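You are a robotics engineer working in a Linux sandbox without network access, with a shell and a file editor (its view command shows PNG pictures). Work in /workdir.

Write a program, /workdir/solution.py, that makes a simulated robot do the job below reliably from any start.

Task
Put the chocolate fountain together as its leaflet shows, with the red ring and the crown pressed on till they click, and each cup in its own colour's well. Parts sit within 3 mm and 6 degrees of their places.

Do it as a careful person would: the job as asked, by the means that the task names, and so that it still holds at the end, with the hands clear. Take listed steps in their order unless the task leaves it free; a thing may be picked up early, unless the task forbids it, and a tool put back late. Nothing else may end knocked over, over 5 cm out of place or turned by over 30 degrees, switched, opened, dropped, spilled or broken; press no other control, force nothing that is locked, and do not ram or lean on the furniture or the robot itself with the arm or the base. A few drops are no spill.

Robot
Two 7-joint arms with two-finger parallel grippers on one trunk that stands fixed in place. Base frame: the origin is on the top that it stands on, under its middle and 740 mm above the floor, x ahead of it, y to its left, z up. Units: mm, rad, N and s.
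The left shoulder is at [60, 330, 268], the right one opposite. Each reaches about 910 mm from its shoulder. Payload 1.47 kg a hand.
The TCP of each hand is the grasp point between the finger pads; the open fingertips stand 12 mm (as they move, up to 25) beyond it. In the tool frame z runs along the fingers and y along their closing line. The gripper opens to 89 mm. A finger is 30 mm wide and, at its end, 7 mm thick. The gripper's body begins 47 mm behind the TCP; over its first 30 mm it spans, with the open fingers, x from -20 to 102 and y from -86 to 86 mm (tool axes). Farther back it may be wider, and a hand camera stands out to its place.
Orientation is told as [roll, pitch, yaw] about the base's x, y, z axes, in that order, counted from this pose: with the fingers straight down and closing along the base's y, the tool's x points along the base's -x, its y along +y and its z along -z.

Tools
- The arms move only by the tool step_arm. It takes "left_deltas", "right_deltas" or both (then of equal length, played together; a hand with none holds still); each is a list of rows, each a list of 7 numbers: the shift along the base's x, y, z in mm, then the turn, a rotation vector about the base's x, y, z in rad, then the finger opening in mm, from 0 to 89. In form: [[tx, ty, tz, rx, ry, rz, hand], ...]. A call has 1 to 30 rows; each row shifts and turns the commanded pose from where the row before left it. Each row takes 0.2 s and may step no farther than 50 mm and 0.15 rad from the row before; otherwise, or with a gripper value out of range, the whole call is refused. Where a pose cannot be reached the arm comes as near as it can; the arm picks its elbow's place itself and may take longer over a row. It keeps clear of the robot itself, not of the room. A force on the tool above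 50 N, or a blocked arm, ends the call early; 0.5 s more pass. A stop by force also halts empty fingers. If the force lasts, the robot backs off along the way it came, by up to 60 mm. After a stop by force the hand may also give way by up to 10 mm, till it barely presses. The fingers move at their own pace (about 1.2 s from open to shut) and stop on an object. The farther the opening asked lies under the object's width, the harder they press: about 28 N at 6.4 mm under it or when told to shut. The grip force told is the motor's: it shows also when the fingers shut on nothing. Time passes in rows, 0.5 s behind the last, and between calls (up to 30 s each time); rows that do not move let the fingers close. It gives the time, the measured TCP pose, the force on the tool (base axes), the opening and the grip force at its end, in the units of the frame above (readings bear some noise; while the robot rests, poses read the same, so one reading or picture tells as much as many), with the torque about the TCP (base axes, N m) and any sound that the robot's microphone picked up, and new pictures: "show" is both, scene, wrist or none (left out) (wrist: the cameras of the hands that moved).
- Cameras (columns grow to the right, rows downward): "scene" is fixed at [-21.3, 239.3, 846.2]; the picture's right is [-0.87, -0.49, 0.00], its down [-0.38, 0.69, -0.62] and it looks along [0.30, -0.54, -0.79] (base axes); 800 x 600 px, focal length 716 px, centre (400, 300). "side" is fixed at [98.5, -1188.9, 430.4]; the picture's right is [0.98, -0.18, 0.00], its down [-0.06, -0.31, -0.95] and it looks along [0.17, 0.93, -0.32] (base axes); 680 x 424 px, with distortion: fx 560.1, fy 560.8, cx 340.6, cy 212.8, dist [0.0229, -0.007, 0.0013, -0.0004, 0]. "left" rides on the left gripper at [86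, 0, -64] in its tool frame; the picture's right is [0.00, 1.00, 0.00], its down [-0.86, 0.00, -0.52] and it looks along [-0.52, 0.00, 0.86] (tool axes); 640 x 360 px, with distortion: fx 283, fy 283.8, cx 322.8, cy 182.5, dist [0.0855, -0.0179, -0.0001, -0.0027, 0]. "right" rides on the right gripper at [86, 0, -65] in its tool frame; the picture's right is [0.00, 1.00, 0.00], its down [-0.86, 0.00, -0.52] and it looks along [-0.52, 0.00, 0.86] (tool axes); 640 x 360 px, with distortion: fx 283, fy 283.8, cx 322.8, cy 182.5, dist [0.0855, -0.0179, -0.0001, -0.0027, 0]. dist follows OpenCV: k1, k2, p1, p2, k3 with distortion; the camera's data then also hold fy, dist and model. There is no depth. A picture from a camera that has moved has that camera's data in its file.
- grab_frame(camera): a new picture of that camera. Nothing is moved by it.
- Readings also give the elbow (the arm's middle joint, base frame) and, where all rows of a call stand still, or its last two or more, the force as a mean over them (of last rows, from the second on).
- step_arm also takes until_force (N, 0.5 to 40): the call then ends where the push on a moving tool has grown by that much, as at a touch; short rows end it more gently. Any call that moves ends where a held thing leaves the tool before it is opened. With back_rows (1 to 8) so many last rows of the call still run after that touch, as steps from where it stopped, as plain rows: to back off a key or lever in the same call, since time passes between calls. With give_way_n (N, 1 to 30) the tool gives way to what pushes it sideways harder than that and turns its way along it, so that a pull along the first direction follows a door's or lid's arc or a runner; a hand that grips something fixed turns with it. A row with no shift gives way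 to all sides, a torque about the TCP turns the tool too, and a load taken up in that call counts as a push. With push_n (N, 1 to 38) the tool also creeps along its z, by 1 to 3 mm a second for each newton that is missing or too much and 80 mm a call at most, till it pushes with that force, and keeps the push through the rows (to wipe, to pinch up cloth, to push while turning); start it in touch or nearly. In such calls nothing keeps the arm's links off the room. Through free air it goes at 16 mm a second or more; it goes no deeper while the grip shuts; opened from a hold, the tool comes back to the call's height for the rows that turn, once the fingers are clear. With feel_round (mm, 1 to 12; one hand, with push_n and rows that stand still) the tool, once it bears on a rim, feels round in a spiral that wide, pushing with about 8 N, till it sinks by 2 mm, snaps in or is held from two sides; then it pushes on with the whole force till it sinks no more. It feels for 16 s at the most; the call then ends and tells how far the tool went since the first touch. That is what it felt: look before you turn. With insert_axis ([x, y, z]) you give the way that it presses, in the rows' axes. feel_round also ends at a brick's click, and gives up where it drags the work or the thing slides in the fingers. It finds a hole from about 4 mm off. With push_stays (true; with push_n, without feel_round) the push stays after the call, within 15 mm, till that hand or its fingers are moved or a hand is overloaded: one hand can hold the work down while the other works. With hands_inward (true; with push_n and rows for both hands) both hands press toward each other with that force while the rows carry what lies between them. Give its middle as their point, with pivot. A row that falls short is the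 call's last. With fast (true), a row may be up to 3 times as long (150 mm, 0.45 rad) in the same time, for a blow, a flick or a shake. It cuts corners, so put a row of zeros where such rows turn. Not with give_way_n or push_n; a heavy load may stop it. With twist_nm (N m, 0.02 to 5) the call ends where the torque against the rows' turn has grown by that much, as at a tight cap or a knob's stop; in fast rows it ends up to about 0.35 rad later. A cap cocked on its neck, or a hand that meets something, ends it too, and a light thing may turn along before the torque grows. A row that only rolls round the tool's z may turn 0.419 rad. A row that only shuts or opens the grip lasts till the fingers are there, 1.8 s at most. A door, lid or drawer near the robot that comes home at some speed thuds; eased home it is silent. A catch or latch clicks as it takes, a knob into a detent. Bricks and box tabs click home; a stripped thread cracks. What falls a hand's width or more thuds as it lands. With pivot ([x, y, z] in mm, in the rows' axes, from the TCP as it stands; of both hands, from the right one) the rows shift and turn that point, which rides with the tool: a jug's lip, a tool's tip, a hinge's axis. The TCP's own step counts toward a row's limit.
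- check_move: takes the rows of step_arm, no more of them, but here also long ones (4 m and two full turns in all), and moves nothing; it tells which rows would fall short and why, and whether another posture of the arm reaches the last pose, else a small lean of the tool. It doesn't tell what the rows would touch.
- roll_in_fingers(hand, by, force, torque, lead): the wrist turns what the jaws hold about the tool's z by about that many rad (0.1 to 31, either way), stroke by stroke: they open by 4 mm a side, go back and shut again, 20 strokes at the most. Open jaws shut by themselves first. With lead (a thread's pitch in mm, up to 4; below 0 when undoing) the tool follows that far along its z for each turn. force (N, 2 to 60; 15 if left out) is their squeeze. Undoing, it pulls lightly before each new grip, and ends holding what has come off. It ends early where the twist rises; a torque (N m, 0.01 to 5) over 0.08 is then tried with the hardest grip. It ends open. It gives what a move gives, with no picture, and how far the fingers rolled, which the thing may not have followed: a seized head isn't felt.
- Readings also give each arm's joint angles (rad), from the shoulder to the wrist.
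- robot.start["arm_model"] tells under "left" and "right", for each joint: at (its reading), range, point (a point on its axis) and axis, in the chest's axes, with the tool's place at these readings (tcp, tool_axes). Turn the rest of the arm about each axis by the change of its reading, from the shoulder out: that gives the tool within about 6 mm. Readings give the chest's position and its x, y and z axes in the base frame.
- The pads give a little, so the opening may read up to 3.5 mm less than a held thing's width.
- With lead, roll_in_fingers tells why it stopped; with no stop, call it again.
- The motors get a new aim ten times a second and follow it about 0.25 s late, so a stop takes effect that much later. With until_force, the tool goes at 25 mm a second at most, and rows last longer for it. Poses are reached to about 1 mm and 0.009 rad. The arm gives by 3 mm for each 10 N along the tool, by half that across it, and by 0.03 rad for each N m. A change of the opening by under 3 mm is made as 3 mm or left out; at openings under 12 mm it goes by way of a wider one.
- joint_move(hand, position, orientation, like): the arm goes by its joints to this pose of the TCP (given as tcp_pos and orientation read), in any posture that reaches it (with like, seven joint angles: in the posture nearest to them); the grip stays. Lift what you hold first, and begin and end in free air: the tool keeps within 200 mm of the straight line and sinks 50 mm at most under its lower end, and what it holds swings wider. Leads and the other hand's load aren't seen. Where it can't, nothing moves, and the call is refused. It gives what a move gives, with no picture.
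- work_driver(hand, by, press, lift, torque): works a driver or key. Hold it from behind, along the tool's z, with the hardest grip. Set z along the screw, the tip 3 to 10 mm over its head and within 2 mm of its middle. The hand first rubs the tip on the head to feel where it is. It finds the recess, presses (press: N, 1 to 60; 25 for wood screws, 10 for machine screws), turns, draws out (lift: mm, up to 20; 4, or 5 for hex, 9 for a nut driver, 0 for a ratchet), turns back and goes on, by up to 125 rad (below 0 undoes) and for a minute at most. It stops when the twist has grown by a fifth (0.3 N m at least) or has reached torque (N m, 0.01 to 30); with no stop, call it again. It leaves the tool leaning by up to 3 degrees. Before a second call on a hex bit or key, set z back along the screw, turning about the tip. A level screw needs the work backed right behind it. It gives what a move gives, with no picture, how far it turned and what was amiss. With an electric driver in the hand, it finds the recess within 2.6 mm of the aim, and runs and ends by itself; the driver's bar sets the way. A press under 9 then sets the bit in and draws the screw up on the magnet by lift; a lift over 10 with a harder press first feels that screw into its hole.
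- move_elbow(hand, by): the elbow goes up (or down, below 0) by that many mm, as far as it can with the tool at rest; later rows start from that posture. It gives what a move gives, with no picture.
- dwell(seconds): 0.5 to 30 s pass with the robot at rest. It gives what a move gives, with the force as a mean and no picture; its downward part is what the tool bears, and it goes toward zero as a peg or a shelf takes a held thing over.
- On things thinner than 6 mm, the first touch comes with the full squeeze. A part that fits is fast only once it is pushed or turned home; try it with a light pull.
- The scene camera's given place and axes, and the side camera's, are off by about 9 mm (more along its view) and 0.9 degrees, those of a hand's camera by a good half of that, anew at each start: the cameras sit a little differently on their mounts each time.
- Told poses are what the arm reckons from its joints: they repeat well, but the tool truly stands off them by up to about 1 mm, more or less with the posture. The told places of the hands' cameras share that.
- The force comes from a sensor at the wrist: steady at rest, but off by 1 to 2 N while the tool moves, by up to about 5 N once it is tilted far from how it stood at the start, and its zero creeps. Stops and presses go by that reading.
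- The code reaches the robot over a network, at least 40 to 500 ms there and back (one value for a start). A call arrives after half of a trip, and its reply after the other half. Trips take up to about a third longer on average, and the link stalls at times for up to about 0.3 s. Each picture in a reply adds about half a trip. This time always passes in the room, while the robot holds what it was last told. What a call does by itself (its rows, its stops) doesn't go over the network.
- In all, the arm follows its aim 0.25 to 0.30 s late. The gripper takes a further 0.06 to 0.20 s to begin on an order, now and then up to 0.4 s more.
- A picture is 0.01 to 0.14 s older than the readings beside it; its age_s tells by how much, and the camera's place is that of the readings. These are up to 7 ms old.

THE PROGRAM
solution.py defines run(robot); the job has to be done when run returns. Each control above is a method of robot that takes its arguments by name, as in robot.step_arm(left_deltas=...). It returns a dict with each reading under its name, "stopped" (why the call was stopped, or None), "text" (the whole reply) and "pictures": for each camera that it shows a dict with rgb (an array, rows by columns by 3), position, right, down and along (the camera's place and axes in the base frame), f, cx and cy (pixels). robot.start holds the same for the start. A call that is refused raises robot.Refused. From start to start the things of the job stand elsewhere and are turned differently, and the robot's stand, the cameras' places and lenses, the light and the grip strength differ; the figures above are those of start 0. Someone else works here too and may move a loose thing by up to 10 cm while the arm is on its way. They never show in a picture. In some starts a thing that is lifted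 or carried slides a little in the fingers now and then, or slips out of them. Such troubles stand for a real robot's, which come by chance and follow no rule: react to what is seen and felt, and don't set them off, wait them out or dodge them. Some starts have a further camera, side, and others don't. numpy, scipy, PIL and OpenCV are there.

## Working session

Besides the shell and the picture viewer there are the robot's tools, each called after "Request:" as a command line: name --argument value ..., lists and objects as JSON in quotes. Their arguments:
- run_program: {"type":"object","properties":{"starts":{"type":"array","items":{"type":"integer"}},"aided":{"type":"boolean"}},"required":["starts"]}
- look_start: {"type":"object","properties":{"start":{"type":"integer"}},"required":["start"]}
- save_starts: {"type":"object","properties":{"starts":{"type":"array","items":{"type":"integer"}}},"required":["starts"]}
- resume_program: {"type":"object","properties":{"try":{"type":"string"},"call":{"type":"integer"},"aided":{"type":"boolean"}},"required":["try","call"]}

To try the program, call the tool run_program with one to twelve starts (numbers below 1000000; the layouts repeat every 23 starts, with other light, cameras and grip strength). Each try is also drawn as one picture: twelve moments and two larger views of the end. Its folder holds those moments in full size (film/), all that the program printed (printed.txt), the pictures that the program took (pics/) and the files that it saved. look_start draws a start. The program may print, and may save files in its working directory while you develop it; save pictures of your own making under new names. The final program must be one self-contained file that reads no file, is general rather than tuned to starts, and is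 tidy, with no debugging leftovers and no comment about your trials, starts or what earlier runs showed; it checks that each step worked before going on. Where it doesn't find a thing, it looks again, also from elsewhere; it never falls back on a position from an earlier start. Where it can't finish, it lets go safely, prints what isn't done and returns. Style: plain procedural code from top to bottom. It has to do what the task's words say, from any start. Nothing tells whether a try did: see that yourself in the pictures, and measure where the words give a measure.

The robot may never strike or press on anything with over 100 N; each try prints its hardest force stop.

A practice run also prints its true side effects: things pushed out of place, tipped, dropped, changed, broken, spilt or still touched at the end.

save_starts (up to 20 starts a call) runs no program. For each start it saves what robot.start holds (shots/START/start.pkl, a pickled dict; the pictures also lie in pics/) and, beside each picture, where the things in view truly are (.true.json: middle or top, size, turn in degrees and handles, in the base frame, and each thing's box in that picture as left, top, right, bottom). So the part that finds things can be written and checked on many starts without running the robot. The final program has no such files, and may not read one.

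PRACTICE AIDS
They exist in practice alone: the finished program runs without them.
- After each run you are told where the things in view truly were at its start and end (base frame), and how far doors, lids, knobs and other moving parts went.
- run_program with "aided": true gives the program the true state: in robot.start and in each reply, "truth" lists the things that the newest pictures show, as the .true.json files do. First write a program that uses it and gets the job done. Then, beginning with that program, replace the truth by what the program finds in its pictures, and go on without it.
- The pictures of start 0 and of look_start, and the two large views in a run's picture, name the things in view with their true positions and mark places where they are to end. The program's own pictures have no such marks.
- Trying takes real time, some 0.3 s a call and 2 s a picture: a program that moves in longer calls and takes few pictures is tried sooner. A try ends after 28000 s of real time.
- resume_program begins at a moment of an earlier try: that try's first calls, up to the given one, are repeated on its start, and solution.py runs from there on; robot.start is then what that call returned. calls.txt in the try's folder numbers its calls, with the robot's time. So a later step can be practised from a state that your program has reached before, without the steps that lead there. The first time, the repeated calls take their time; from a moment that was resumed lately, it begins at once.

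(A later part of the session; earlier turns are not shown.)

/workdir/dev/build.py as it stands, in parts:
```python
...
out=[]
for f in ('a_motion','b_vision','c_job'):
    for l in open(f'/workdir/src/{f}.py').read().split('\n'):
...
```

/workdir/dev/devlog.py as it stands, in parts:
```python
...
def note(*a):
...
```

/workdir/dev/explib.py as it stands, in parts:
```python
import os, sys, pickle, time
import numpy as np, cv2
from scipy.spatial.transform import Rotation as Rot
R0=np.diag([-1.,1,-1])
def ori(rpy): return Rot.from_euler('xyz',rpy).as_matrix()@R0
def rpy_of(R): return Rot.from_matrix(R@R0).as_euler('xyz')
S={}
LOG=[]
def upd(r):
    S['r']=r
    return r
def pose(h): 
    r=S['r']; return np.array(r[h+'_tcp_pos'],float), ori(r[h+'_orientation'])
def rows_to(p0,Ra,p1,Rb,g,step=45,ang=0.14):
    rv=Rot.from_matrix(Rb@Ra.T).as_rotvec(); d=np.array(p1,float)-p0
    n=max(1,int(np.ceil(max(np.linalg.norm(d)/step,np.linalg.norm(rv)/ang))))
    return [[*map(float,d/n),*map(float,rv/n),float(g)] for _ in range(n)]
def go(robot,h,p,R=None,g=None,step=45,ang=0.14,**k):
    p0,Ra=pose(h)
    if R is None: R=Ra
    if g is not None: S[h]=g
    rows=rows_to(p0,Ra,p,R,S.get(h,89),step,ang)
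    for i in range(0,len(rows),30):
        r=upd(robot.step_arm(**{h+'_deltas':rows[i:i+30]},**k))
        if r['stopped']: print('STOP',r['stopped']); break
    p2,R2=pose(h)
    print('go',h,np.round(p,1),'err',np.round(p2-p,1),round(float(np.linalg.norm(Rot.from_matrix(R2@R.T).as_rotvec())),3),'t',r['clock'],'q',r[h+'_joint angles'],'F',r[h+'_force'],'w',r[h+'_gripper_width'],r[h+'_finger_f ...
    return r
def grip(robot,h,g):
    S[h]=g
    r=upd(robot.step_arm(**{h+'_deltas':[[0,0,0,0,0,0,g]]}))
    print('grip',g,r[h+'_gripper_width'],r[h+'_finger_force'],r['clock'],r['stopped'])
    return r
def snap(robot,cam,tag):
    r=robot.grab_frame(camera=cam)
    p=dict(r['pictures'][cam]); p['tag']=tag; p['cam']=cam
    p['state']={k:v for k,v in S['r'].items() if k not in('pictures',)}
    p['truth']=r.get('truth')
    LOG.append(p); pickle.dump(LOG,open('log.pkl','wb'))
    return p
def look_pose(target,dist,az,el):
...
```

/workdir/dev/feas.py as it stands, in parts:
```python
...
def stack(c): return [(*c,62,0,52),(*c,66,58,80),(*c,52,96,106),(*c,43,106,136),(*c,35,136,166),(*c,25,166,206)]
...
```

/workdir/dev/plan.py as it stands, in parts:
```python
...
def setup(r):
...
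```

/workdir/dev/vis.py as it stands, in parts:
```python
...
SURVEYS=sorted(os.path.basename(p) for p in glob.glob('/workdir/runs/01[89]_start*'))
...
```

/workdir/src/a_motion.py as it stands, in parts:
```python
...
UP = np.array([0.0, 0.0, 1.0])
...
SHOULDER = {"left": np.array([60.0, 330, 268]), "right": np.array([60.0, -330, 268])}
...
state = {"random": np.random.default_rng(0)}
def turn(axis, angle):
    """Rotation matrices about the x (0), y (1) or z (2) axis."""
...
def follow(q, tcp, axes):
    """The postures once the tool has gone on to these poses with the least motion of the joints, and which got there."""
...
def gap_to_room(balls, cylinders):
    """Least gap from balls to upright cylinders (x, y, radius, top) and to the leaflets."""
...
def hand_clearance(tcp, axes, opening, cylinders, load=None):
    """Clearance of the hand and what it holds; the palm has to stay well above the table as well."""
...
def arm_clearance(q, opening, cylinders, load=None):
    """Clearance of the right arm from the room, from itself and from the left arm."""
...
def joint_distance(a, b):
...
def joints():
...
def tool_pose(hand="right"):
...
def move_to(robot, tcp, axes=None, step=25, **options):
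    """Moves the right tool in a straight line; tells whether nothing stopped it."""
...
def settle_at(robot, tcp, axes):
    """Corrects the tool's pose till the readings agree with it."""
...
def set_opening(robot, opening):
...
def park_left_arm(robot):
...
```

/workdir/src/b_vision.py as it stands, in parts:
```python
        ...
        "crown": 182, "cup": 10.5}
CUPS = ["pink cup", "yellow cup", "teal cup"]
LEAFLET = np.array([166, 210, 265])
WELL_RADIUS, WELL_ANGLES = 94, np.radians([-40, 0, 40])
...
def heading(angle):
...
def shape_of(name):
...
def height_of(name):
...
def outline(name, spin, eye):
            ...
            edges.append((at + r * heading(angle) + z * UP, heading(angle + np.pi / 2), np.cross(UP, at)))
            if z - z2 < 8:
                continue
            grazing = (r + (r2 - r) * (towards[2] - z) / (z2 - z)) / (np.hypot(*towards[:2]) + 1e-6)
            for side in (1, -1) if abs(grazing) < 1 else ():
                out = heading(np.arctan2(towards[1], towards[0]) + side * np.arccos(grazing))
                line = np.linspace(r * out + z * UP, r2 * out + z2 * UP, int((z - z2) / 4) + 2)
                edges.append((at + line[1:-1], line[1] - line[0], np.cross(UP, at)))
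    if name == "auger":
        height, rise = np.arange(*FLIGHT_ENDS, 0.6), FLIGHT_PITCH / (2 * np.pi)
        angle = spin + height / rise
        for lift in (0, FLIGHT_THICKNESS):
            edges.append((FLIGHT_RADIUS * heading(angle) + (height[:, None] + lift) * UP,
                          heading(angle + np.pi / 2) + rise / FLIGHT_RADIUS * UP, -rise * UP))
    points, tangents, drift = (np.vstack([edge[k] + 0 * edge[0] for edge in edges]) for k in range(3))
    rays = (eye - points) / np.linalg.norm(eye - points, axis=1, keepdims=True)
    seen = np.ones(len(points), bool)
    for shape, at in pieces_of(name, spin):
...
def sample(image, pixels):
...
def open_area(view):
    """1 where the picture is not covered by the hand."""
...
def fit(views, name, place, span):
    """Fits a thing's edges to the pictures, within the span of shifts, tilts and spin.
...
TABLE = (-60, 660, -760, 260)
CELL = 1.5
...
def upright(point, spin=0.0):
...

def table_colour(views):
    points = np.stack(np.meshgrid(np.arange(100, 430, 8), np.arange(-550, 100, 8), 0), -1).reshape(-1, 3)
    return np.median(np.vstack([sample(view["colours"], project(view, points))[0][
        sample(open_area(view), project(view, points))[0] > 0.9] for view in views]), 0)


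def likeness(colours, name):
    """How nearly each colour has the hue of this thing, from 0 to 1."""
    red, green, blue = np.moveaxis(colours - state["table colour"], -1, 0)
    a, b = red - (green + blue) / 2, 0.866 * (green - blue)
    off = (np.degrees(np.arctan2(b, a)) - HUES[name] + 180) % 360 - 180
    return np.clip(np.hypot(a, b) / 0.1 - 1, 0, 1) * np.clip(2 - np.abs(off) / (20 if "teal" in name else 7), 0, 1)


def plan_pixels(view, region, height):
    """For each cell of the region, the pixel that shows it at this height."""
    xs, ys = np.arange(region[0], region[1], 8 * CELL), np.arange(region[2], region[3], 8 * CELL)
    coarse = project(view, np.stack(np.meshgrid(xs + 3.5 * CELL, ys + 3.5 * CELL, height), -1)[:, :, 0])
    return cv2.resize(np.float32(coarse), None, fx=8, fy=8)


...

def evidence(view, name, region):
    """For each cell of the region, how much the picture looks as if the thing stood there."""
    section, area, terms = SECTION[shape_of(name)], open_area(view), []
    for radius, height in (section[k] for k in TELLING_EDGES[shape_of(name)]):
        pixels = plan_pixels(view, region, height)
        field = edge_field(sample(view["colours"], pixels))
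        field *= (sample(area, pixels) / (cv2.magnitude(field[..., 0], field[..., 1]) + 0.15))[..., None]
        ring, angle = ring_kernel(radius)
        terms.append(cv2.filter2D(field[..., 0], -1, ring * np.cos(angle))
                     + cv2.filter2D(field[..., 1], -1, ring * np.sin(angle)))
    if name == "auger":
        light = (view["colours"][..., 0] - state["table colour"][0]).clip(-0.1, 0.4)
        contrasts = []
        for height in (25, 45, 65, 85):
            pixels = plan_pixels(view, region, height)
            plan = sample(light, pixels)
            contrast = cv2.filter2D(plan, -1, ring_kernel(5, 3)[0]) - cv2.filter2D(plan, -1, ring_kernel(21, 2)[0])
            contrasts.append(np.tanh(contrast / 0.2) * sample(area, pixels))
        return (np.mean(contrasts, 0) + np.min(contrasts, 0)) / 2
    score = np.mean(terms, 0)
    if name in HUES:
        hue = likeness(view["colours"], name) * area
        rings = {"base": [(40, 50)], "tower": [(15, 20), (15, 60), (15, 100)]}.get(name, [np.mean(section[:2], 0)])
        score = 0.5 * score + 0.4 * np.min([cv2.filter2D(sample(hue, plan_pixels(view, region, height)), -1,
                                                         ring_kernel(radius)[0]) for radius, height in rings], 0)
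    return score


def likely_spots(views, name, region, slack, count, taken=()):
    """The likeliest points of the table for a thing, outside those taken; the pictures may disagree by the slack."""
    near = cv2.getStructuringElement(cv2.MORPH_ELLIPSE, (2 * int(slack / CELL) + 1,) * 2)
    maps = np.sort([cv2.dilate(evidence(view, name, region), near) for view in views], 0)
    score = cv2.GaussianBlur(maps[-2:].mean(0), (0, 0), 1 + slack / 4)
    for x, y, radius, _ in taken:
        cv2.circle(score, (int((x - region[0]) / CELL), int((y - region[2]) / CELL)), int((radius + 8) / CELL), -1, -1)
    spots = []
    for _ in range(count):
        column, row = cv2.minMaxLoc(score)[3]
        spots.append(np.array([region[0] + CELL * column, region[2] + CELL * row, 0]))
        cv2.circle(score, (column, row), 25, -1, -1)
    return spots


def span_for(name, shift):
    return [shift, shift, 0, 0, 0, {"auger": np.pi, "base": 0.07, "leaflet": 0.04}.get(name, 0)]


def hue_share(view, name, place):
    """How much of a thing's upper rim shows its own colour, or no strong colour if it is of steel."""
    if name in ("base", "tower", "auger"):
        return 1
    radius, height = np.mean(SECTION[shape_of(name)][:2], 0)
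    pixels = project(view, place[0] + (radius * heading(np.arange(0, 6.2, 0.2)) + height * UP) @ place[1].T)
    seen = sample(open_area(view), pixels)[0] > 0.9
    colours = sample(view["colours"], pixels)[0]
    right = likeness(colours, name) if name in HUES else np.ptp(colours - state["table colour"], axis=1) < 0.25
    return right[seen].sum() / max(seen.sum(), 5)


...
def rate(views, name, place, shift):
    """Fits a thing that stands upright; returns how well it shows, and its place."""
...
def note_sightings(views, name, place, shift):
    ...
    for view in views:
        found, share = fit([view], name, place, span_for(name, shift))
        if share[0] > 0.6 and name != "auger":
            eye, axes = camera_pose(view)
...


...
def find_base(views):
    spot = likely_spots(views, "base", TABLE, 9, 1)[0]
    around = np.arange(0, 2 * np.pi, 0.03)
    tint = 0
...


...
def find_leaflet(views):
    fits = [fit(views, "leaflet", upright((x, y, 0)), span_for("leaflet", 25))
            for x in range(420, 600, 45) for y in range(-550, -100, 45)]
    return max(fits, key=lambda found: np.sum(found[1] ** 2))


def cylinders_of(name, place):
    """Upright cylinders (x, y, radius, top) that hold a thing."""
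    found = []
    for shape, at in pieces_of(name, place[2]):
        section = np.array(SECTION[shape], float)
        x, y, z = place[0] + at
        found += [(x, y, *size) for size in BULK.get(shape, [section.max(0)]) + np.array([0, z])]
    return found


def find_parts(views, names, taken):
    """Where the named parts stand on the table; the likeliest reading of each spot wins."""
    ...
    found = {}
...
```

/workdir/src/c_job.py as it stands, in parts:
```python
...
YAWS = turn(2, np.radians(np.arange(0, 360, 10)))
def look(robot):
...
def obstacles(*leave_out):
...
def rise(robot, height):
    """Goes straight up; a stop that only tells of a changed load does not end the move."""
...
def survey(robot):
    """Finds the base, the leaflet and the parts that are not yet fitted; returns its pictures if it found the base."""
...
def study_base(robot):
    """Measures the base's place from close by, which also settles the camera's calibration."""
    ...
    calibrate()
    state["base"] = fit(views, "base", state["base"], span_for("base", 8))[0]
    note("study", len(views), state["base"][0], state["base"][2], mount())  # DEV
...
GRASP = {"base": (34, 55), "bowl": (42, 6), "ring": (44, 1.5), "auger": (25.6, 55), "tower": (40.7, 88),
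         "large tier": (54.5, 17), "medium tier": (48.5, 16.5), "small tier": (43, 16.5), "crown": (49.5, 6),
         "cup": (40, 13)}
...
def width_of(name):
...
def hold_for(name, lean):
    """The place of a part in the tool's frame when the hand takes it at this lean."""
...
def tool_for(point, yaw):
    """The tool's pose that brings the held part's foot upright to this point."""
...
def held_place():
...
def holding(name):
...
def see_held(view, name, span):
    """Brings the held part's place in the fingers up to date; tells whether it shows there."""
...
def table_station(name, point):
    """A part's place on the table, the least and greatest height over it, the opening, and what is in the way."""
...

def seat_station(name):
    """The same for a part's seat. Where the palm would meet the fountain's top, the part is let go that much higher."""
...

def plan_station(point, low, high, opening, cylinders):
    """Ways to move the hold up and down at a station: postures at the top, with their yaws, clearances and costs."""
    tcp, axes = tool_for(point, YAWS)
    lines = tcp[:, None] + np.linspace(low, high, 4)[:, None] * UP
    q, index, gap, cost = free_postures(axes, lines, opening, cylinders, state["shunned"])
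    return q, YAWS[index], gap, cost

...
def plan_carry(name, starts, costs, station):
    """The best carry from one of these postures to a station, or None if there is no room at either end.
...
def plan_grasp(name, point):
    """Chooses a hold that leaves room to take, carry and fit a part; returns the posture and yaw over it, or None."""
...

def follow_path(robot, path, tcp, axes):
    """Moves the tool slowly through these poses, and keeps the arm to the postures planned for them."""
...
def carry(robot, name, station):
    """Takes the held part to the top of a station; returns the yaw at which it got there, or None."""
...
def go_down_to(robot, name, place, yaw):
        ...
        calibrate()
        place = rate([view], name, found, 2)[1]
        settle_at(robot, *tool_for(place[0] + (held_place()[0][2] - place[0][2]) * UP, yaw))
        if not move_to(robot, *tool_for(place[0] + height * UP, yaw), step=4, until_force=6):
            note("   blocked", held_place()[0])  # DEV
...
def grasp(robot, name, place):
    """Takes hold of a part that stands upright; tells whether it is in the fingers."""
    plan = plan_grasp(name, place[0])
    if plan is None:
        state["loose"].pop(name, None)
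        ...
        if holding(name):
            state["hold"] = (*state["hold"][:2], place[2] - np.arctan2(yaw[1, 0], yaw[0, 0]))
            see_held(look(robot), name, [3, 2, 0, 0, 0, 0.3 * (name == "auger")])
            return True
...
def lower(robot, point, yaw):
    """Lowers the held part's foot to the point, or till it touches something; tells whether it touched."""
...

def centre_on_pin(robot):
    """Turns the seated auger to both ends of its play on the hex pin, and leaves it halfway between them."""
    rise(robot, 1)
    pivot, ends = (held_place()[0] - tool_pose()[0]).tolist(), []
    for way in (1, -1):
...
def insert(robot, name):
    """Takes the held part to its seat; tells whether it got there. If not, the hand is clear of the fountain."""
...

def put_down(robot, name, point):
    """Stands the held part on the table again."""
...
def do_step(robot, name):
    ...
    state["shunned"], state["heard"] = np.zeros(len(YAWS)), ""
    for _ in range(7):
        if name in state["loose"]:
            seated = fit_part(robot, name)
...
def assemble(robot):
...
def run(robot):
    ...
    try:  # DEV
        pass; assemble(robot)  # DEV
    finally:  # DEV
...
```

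```bash
cd /workdir; cp -r src dev/src_v2a; python3 - <<'E'
import re
def sub(f,a,b):
    s=open(f).read(); assert s.count(a)==1,(f,a,s.count(a)); open(f,'w').write(s.replace(a,b))
V='src/b_vision.py'; J='src/c_job.py'
sub(V,'''CUPS = ["pink cup", "yellow cup", "teal cup"]
''','''LYING_RADIUS = {"auger": 13, "tower": 26, "cup": 20}
CUPS = ["pink cup", "yellow cup", "teal cup"]
''')
sub(V,'''def table_colour(views):''','''def is_lying(place):
    return place[1][2, 2] < 0.7


def table_colour(views):''')
sub(V,'''    """How nearly each colour has the hue of this thing, from 0 to 1."""
    red, green, blue = np.moveaxis(colours - state["table colour"], -1, 0)
''','''    """How nearly each colour has the hue of this thing, up to 1; the auger is only lighter than the table."""
    red, green, blue = np.moveaxis(colours - state["table colour"], -1, 0)
    if name == "auger":
        return np.clip(red / 0.4, -0.25, 1)
''')
sub(V,'''        light = (view["colours"][..., 0] - state["table colour"][0]).clip(-0.1, 0.4)
        contrasts = []
''','''        light, contrasts = likeness(view["colours"], name), []
''')
sub(V,'np.tanh(contrast / 0.2) * sample(area, pixels)','np.tanh(2 * contrast) * sample(area, pixels)')
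s=open(V).read()
a=s.index('def likely_spots'); b=s.index('def hue_share')
s=s[:a]+'''def peaks(score, count, taken):
    """The points of the table with the highest scores, outside the cylinders that are taken."""
    for x, y, radius, _ in taken:
        cv2.circle(score, (int((x - TABLE[0]) / CELL), int((y - TABLE[2]) / CELL)), int((radius + 8) / CELL), -1, -1)
    spots = []
    for _ in range(count):
        column, row = cv2.minMaxLoc(score)[3]
        spots.append(np.array([TABLE[0] + CELL * column, TABLE[2] + CELL * row, 0]))
        cv2.circle(score, (column, row), 25, -1, -1)
    return spots


def standing_spots(views, name, slack, count, taken=()):
    """The likeliest points for a thing to stand; the pictures may disagree by the slack."""
    near = cv2.getStructuringElement(cv2.MORPH_ELLIPSE, (2 * int(slack / CELL) + 1,) * 2)
    maps = np.sort([cv2.dilate(evidence(view, name), near) for view in views], 0)
    return peaks(cv2.GaussianBlur(maps[-2:].mean(0), (0, 0), 1 + slack / 4), count, taken)


def lying_places(views, name, taken):
    """For each way that a toppled part may point, the likeliest place for it to lie."""
    radius, half = LYING_RADIUS[shape_of(name)], height_of(name) / 2
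    tint, cover = 0, 0.5
    for view in views:
        pixels, area = plan_pixels(view, radius), open_area(view)
        tint = tint + sample(likeness(view["colours"], name) * area, pixels)
        cover = cover + sample(area, pixels)
    cells, places = CELL * np.stack(np.meshgrid(np.arange(-64, 65), np.arange(-64, 65)), -1), []
    for angle in np.radians(np.arange(0, 360, 15)):
        outside = (np.abs(cells @ turn(2, angle)[:2, :2]) - [half, radius]).max(-1)
        body, margin = outside < -4, np.abs(outside - 12) < 4
        score = cv2.filter2D(tint / cover, -1, np.float32(body / body.sum() - margin / margin.sum()))
        foot = peaks(score, 1, taken)[0] - half * heading(angle) + radius * UP
        places.append((foot, turn(2, angle) @ turn(1, np.pi / 2), 0.0))
    return places


def span_for(name, place, shift):
    """How far a thing that rests on the table may be from this place; the stepped tower can lie aslant."""
    spin = {"auger": np.pi, "base": 0.07, "leaflet": 0.04}.get(name, 0)
    if is_lying(place):
        return [3 * (name == "tower"), shift, shift, 0.02 * shift, 0.1 * (name == "tower"), spin]
    return [shift, shift, 0, 0, 0, spin]


'''+s[b:]
s=s.replace('span_for(name, shift)','span_for(name, place, shift)')
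s=s.replace('''def plan_pixels(view, region, height):
    """For each cell of the region, the pixel that shows it at this height."""
    xs, ys = np.arange(region[0], region[1], 8 * CELL), np.arange(region[2], region[3], 8 * CELL)''','''def plan_pixels(view, height):
    """For each cell of the table, the pixel that shows it at this height."""
    xs, ys = np.arange(*TABLE[:2], 8 * CELL), np.arange(*TABLE[2:], 8 * CELL)''')
s=s.replace('plan_pixels(view, region, height)','plan_pixels(view, height)').replace('def evidence(view, name, region):','def evidence(view, name):').replace('For each cell of the region, how','For each cell of the table, how')
s=s.replace('likely_spots(views, "base", TABLE, 9, 1)','standing_spots(views, "base", 9, 1)')
s=s.replace('''    fits = [fit(views, "leaflet", upright((x, y, 0)), span_for("leaflet", 25))
            for x in range(420, 600, 45) for y in range(-550, -100, 45)]
''','''    places = [upright((x, y, 0)) for x in range(420, 600, 45) for y in range(-550, -100, 45)]
    fits = [fit(views, "leaflet", place, span_for("leaflet", place, 25)) for place in places]
''')
s=s.replace('''        if share[0] > 0.6 and name != "auger":''','''        if share[0] > 0.6 and name != "auger" and not is_lying(place):''')
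s=s.replace('''    """Upright cylinders (x, y, radius, top) that hold a thing."""
    found = []
''','''    """Upright cylinders (x, y, radius, top) that hold a thing."""
    if is_lying(place):
        radius = LYING_RADIUS[shape_of(name)]
        axis = place[0] + np.linspace(8, height_of(name) - 8, 6)[:, None] * place[1][:, 2]
        return [(x, y, radius, z + radius) for x, y, z in axis]
    found = []
''')
a=s.index('def find_parts')
s=s[:a]+'''def best_readings(rated, least):
    """Gives each part its best place, and each spot of the table to the part that shows best there."""
    found = {}
    for quality, place, name in sorted(rated, key=lambda item: -item[0]):
        vacant = all(np.linalg.norm(place[0] - other[0]) > 35 for other in found.values())
        if quality > least and name not in found and vacant:
            found[name] = place
    return found


def find_parts(views, names, taken):
    """Where the named parts are on the table; one that doesn't clearly stand is looked for lying as well."""
    rated = [(*rate(views, name, upright(spot), 6), name)
             for name in names for spot in standing_spots(views, name, 3, 6, taken)]
    clear = best_readings(rated, 0.6)
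    taken = taken + [cylinder for name, place in clear.items() for cylinder in cylinders_of(name, place)]
    for name in names:
        if name not in clear and shape_of(name) in LYING_RADIUS:
            rated += [(*rate(views, name, place, 8), name) for place in lying_places(views, name, taken)]
    state['rated'] = rated  # DEV
    return best_readings(rated, 0.45)
'''
open(V,'w').write(s)

sub(J,'span_for("base", 8)','span_for("base", state["base"], 8)')
sub(J,'''def plan_station(point, low, high, opening, cylinders):
    """Ways to move the hold up and down at a station: postures at the top, with their yaws, clearances and costs."""
    tcp, axes = tool_for(point, YAWS)
''','''def plan_station(point, low, high, opening, cylinders, yaws=YAWS):
    """Ways to move the hold up and down at a station: postures at the top, with their yaws, clearances and costs."""
    tcp, axes = tool_for(point, yaws)
''')
sub(J,'return q, YAWS[index], gap, cost','return q, yaws[index], gap, cost')
sub(J,'''def follow_path(robot''','''def plan_lying_grasp(name, place):
    """The same for a toppled part: the hand leans over its upper end, so that it can turn the part upright."""
    choices = []
    for rank, lean in enumerate((-0.8, 0.8, -0.65, 0.65, -1, 1, -1.15, 1.15)):
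        state["hold"] = hold_for(name, lean)
        either_way = place[1] @ turn(2, [0, np.pi])
        q, yaws, gaps, costs = plan_station(*table_station(name, place[0]), either_way)
        if len(q) and len(plan_station(*table_station(name, free_spot(name, place[0])))[0]):
            best = np.argmin(costs + 0.25 * joint_distance(q, joints()))
            choices.append((min(gaps[best], 10) - 0.4 * rank, lean, q[best], yaws[best]))
    if not choices:
        return None
    score, lean, posture, yaw = max(choices, key=lambda choice: choice[0])
    state["hold"] = hold_for(name, lean)
    note(name, "lying lean", lean, score)  # DEV
    return posture, yaw


def follow_path(robot''')
sub(J,'''def seat_station(name):''','''def free_spot(name, near):
    """A point among the parts' places on the table, with room round it for this part and the hand."""
    points = np.array([(x, y, 0) for x in range(150, 400, 10) for y in range(-600, -50, 10)], float)
    room = gap_to_room(np.c_[points, 0 * points[:, 0]][:, None], obstacles(name))
    from_column = np.linalg.norm((points - SHOULDER["right"])[:, :2], axis=1)
    merit = np.minimum(room, 100) + 0.5 * np.minimum(from_column, 280) - 0.1 * np.linalg.norm(points - near, axis=1)
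    return points[np.argmax(merit)]


def seat_station(name):''')
sub(J,'''        place = rate([view], name, found, 2)[1]
        settle_at(robot, *tool_for(place[0] + (held_place()[0][2] - place[0][2]) * UP, yaw))
''','''        found = rate([view], name, found, 2)[1]
        place, yaw = found, found[1] @ place[1].T @ yaw
        settle_at(robot, *tool_for(place[0] + (held_place()[0][2] - place[0][2]) * UP, yaw))
''')
sub(J,'''    """Takes hold of a part that stands upright; tells whether it is in the fingers."""
    plan = plan_grasp(name, place[0])
''','''    """Takes hold of a part; tells whether it is in the fingers."""
    plan = plan_lying_grasp(name, place) if is_lying(place) else plan_grasp(name, place[0])
''')
sub(J,'''            state["hold"] = (*state["hold"][:2], place[2] - np.arctan2(yaw[1, 0], yaw[0, 0]))
''','''            turned = place[1].T @ yaw
            state["hold"] = (*state["hold"][:2], place[2] - np.arctan2(turned[1, 0], turned[0, 0]))
''')
s=open(J).read()
a=s.index('def put_down'); b=s.index('    if name == "auger":\n        centre_on_pin')
s=s[:a]+'''def put_down(robot, name):
    """Stands the held part on a free spot of the table; failing that, sets it down where it is."""
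    point = free_spot(name, held_place()[0])
    for _ in range(3):
        yaw = carry(robot, name, table_station(name, point)) if holding(name) else None
        if yaw is not None and holding(name):
            for height in (40, 10):
                see_held(look(robot), name, [8, 2, 8, 0.1, 0.25, 0.5 * (name == "auger")])
                settle_at(robot, *tool_for(point + height * UP, yaw))
            lower(robot, point - 10 * UP, yaw)
            state["loose"][name] = upright(held_place()[0] * [1, 1, 0])
            note("   put down", held_place()[0])  # DEV
            break
    else:
        if holding(name):
            move_to(robot, tool_pose()[0] * [1, 1, 0] + 30 * UP, step=4, until_force=5)
    set_opening(robot, width_of(name) + 16)
    rise(robot, height_of(name) + 40)


def fit_part(robot, name):
    """Takes one part and puts it on its seat; tells whether it is seen there. A toppled part is only stood up."""
    place = state["loose"][name]
    if not grasp(robot, name, place):
        return False
    state["shunned"] = np.zeros(len(YAWS))
    if is_lying(place):
        rise(robot, 100)
    if is_lying(place) or not any(holding(name) and insert(robot, name) for _ in range(3)):
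        put_down(robot, name)
        return False
'''+s[b:]
s=s.replace('    for _ in range(7):\n        if name in state["loose"]','    for _ in range(9):\n        if name in state["loose"]')
open(J,'w').write(s)
E
grep -n "likely_spots\|region" src/*.py; python3 dev/build.py
```

```text
1482 lines
```

```bash
cd /workdir; python3 - <<'E'
def sub(f,a,b):
    s=open(f).read(); assert s.count(a)==1,(f,a,s.count(a)); open(f,'w').write(s.replace(a,b))
J='src/c_job.py'
s=open(J).read()
a=s.index('def put_down'); b=s.index('def fit_part')
s=s[:a]+'''def let_go(robot, name):
    """Opens the fingers and lifts them clear of the part."""
    set_opening(robot, width_of(name) + 8)
    rise(robot, max(height_of(name) - GRASP[shape_of(name)][1] + 30, 80))


def put_down(robot, name):
    """Stands the held part on a free spot of the table; failing that, sets it down where it is."""
    point = free_spot(name, held_place()[0])
    for _ in range(3):
        yaw = carry(robot, name, table_station(name, point)) if holding(name) else None
        if yaw is not None and holding(name):
            for height in (40, 15):
                see_held(look(robot), name, [8, 2, 8, 0.1, 0.25, 0.5 * (name == "auger")])
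                settle_at(robot, *tool_for(point + height * UP, yaw))
            lower(robot, point - 10 * UP, yaw)
            state["loose"][name] = upright(held_place()[0] * [1, 1, 0])
            note("   put down", held_place()[0])  # DEV
            let_go(robot, name)
            return
    if holding(name):
        move_to(robot, tool_pose()[0] * [1, 1, 0] + 30 * UP, step=4, until_force=5)
        let_go(robot, name)


'''+s[b:]
s=s.replace('''        centre_on_pin(robot)
    set_opening(robot, width_of(name) + 8)
    rise(robot, max(height_of(name) - GRASP[shape_of(name)][1] + 30, 80))
''','''        centre_on_pin(robot)
    let_go(robot, name)
''')
s=s.replace("        pass; assemble(robot)  # DEV","        (experiment if START >= 1000 else assemble)(robot)  # DEV")
open(J,'w').write(s)
open('src/d_exp.py','w').write('''

import os
START = int(os.getcwd().split('start')[-1]) if 'start' in os.getcwd() else 0


def experiment(robot):
    park_left_arm(robot); survey(robot); study_base(robot)
    names = ["tower", "auger", CUPS[START % 3]]
    for name in names:
        for attempt in range(3):
            if name not in state["loose"]: survey(robot)
            if name in state["loose"] and grasp(robot, name, state["loose"][name]): break
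        else: continue
        point = free_spot(name, held_place()[0])
        yaw = carry(robot, name, table_station(name, point))
        if yaw is None: put_down(robot, name); continue
        cup = name in CUPS
        for sign in ((-1 if state["hold"][1][2, 0] * -1 < 0 else 1,) if cup else (1, -1)):
            tilted = yaw @ turn(1, sign * (np.pi / 2 if cup else 0.75))
            if cup and tool_for(point, tilted)[1][2, 2] > 0: tilted = yaw @ turn(1, -sign * np.pi / 2)
            flat = tilted[:, 2] * [1, 1, 0] / np.linalg.norm(tilted[:2, 2])
            foot = point - 0.4 * height_of(name) * flat + (LYING_RADIUS[shape_of(name)] * (1 if cup else 0.7) + 3) * UP
            tcp, axes = tool_for(foot, tilted)
            q, ok = follow(joints()[None], tcp[None], axes[None])
            if ok[0] and arm_clearance(q, 50, obstacles(name))[0] > 0 and hand_clearance(tcp, axes, 50, obstacles(name)) > 0: break
        else:
            note("cannot topple", name); put_down(robot, name); continue
        move_to(robot, tcp + 70 * UP, axes); move_to(robot, tcp, axes, step=5, until_force=8)
        set_opening(robot, width_of(name) + 20); rise(robot, 150)
        state["loose"][name] = (foot * [1, 1, 0] + 25 * UP, turn(2, np.arctan2(flat[1], flat[0])) @ turn(1, np.pi / 2), 0)
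        note("toppled", name, foot, flat)
    survey(robot)
    for name in names:
        for attempt in range(2):
            state["shunned"] = np.zeros(len(YAWS))
            if name in state["loose"] and is_lying(state["loose"][name]):
                note("lying", name, state["loose"][name][0], state["loose"][name][1][:, 2] * 100)
                fit_part(robot, name)
''')
sub('dev/build.py',"for f in ('a_motion','b_vision','c_job'):","for f in ('a_motion','b_vision','c_job')+(() if final else ('d_exp',)):")
E
python3 dev/build.py
cat > dev/t1.py <<'E'
from vis import *
from c_job import *
import c_job, time
c_job.note=lambda *a: out.append(a)
out=[]
import plan
# lying plans on real layouts
rng=np.random.default_rng(int(sys.argv[1]))
for r in SURVEYS[int(sys.argv[1])::8]:
    plan.setup(r); s=r
    for n in ('auger','tower','pink cup'):
        if n not in state['loose']: continue
        keep=state['loose'].pop(n)
        for k in range(3):
            for _ in range(200):
                ang=rng.uniform(0,6.28); mid=np.array([rng.uniform(130,450),rng.uniform(-600,-50),0])
                pl=(mid-height_of(n)/2*heading(ang)+LYING_RADIUS[shape_of(n)]*UP,turn(2,ang)@turn(1,np.pi/2),0.)
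                c=np.array(cylinders_of(n,pl)); 
                if gap_to_room(np.c_[c[:,:2],0*c[:,0]+5,c[:,2]],obstacles(n))>5: break
            t0=time.process_time(); plan.out.clear(); p=plan_lying_grasp(n,pl)
            if p is None: s+=' %s NONE(%.0f,%.0f,%.0f)'%(n[:2],*mid[:2],np.degrees(ang)); continue
            o=plan.out[-1]
            c=plan_carry(n,p[0][None],np.zeros(1),table_station(n,free_spot(n,pl[0])))
            s+=' %s %.2g/%.0f%s'%(n[:2],o[2],o[3],'X' if c is None else 'j' if c[4] is None else '')
        state['loose'][n]=keep
    print(s,flush=True)
E
cd dev; (python3 t1.py 0 & python3 t1.py 1; wait) 2>&1 | tail -20
```

```text
1525 lines
018_start23 au -0.8/10 au -0.8/10j au -1.1/2 to NONE(265,-584,108) to -1.1/8j to -1/8 pi -0.8/10j pi NONE(309,-441,291) pi -0.8/3j
018_start24 au -0.8/10j au -0.8/10j au -0.8/10j to NONE(173,-378,163) to -1/8j to -0.8/10 pi NONE(335,-157,77) pi NONE(376,-484,88) pi -0.8/10j
018_start32 au -0.65/6 au -0.8/10j au -0.8/10 to -0.8/10 to NONE(293,-521,56) to -1.1/8 pi -0.8/10 pi -0.8/10 pi -0.8/10j
018_start31 au NONE(132,-175,206) au -1/8j au -0.8/10j to -1/8 to -0.8/10j to -0.8/10 pi NONE(239,-469,324) pi 1/8j pi -0.8/10
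019_start39 au -1.1/3 au NONE(372,-220,301) au -1.1/6j to -0.8/3 to -0.8/10j to -1/8 pi 1.1/7j pi 1.1/-1j pi NONE(134,-361,51)
019_start40 au -0.8/10j au -0.8/10j au -1.1/3j to -0.8/4j to -0.8/10j to -0.8/10j pi NONE(365,-376,319) pi -0.8/10 pi 1.1/7j
```

```bash
cd /workdir; python3 - <<'E'
def sub(f,a,b):
    s=open(f).read(); assert s.count(a)==1,(f,a,s.count(a)); open(f,'w').write(s.replace(a,b))
J='src/c_job.py'
sub(J,'''    for rank, lean in enumerate((-0.8, 0.8, -0.65, 0.65, -1, 1, -1.15, 1.15)):
        state["hold"] = hold_for(name, lean)
''','''    for rank, lean in enumerate((-0.8, 0.8, -0.65, 0.65, -1, 1, -1.2, 1.2, -1.4, 1.4)):
        origin, axes, spin = hold_for(name, lean)
        deeper = np.clip(place[0][2] - 2.5 - 15 * np.cos(lean), 0, 4)
        state["hold"] = origin - deeper * UP, axes, spin
''')
sub(J,'''            choices.append((min(gaps[best], 10) - 0.4 * rank, lean, q[best], yaws[best]))
    if not choices:
        return None
    score, lean, posture, yaw = max(choices, key=lambda choice: choice[0])
    state["hold"] = hold_for(name, lean)
    note(name, "lying lean", lean, score)  # DEV
''','''            choices.append((min(gaps[best], 10) - 0.4 * rank, state["hold"], q[best], yaws[best]))
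    if not choices:
        return None
    score, state["hold"], posture, yaw = max(choices, key=lambda choice: choice[0])
    note(name, "lying lean", np.arcsin(state["hold"][1][0, 2]), score)  # DEV
''')
E
python3 dev/build.py; cd dev; (python3 t1.py 0 & python3 t1.py 1; wait) 2>&1 | tail -20; cd ..; python3 -m pyflakes solution.py 2>&1 | grep -v "may be undefined" | head
```

```text
1526 lines
018_start23 au -0.8/10 au -0.8/10j au -0.8/2 to -1.4/7 to -1.2/8j to -1/8 pi -0.65/9j pi NONE(309,-441,291) pi 1/-0j
018_start24 au -0.8/10j au -0.8/10j au -0.8/10j to NONE(173,-378,163) to -1/8j to -0.8/10 pi NONE(335,-157,77) pi NONE(376,-484,88) pi 1.2/7j
018_start32 au -0.65/6 au -0.8/10j au -0.8/10 to -0.8/10 to -1.4/-1 to -1.2/8 pi -0.65/9 pi -0.65/9 pi 1.2/7j
018_start31 au 1.4/5j au -1/8j au -0.8/10j to -0.8/10 to -0.8/10j to -0.8/10j pi NONE(239,-469,324) pi 1/8j pi -0.65/9
019_start40 au -0.8/10j au -0.8/10j au 1.4/4j to -0.8/3j to -0.8/10j to -1/8j pi NONE(365,-376,319) pi 1.2/7j pi 1.2/7j
019_start39 au 1.4/3 au NONE(372,-220,301) au 1.2/7j to -0.8/2 to -0.8/10j to -1/8 pi 1.2/7j pi 1.2/-3j pi NONE(134,-361,51)
python3.13: No module named pyflakes
```

```bash
cd /workdir; python3 - <<'E'
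def sub(f,a,b):
    s=open(f).read(); assert s.count(a)==1,(f,a,s.count(a)); open(f,'w').write(s.replace(a,b))
J='src/c_job.py'
sub(J,'''        deeper = np.clip(place[0][2] - 2.5 - 15 * np.cos(lean), 0, 4)
        state["hold"] = origin - deeper * UP, axes, spin
''','''        state["hold"] = origin - 7 * (abs(lean) - 0.8) * UP, axes, spin
''')
E
python3 dev/build.py
```

```text
1525 lines
```

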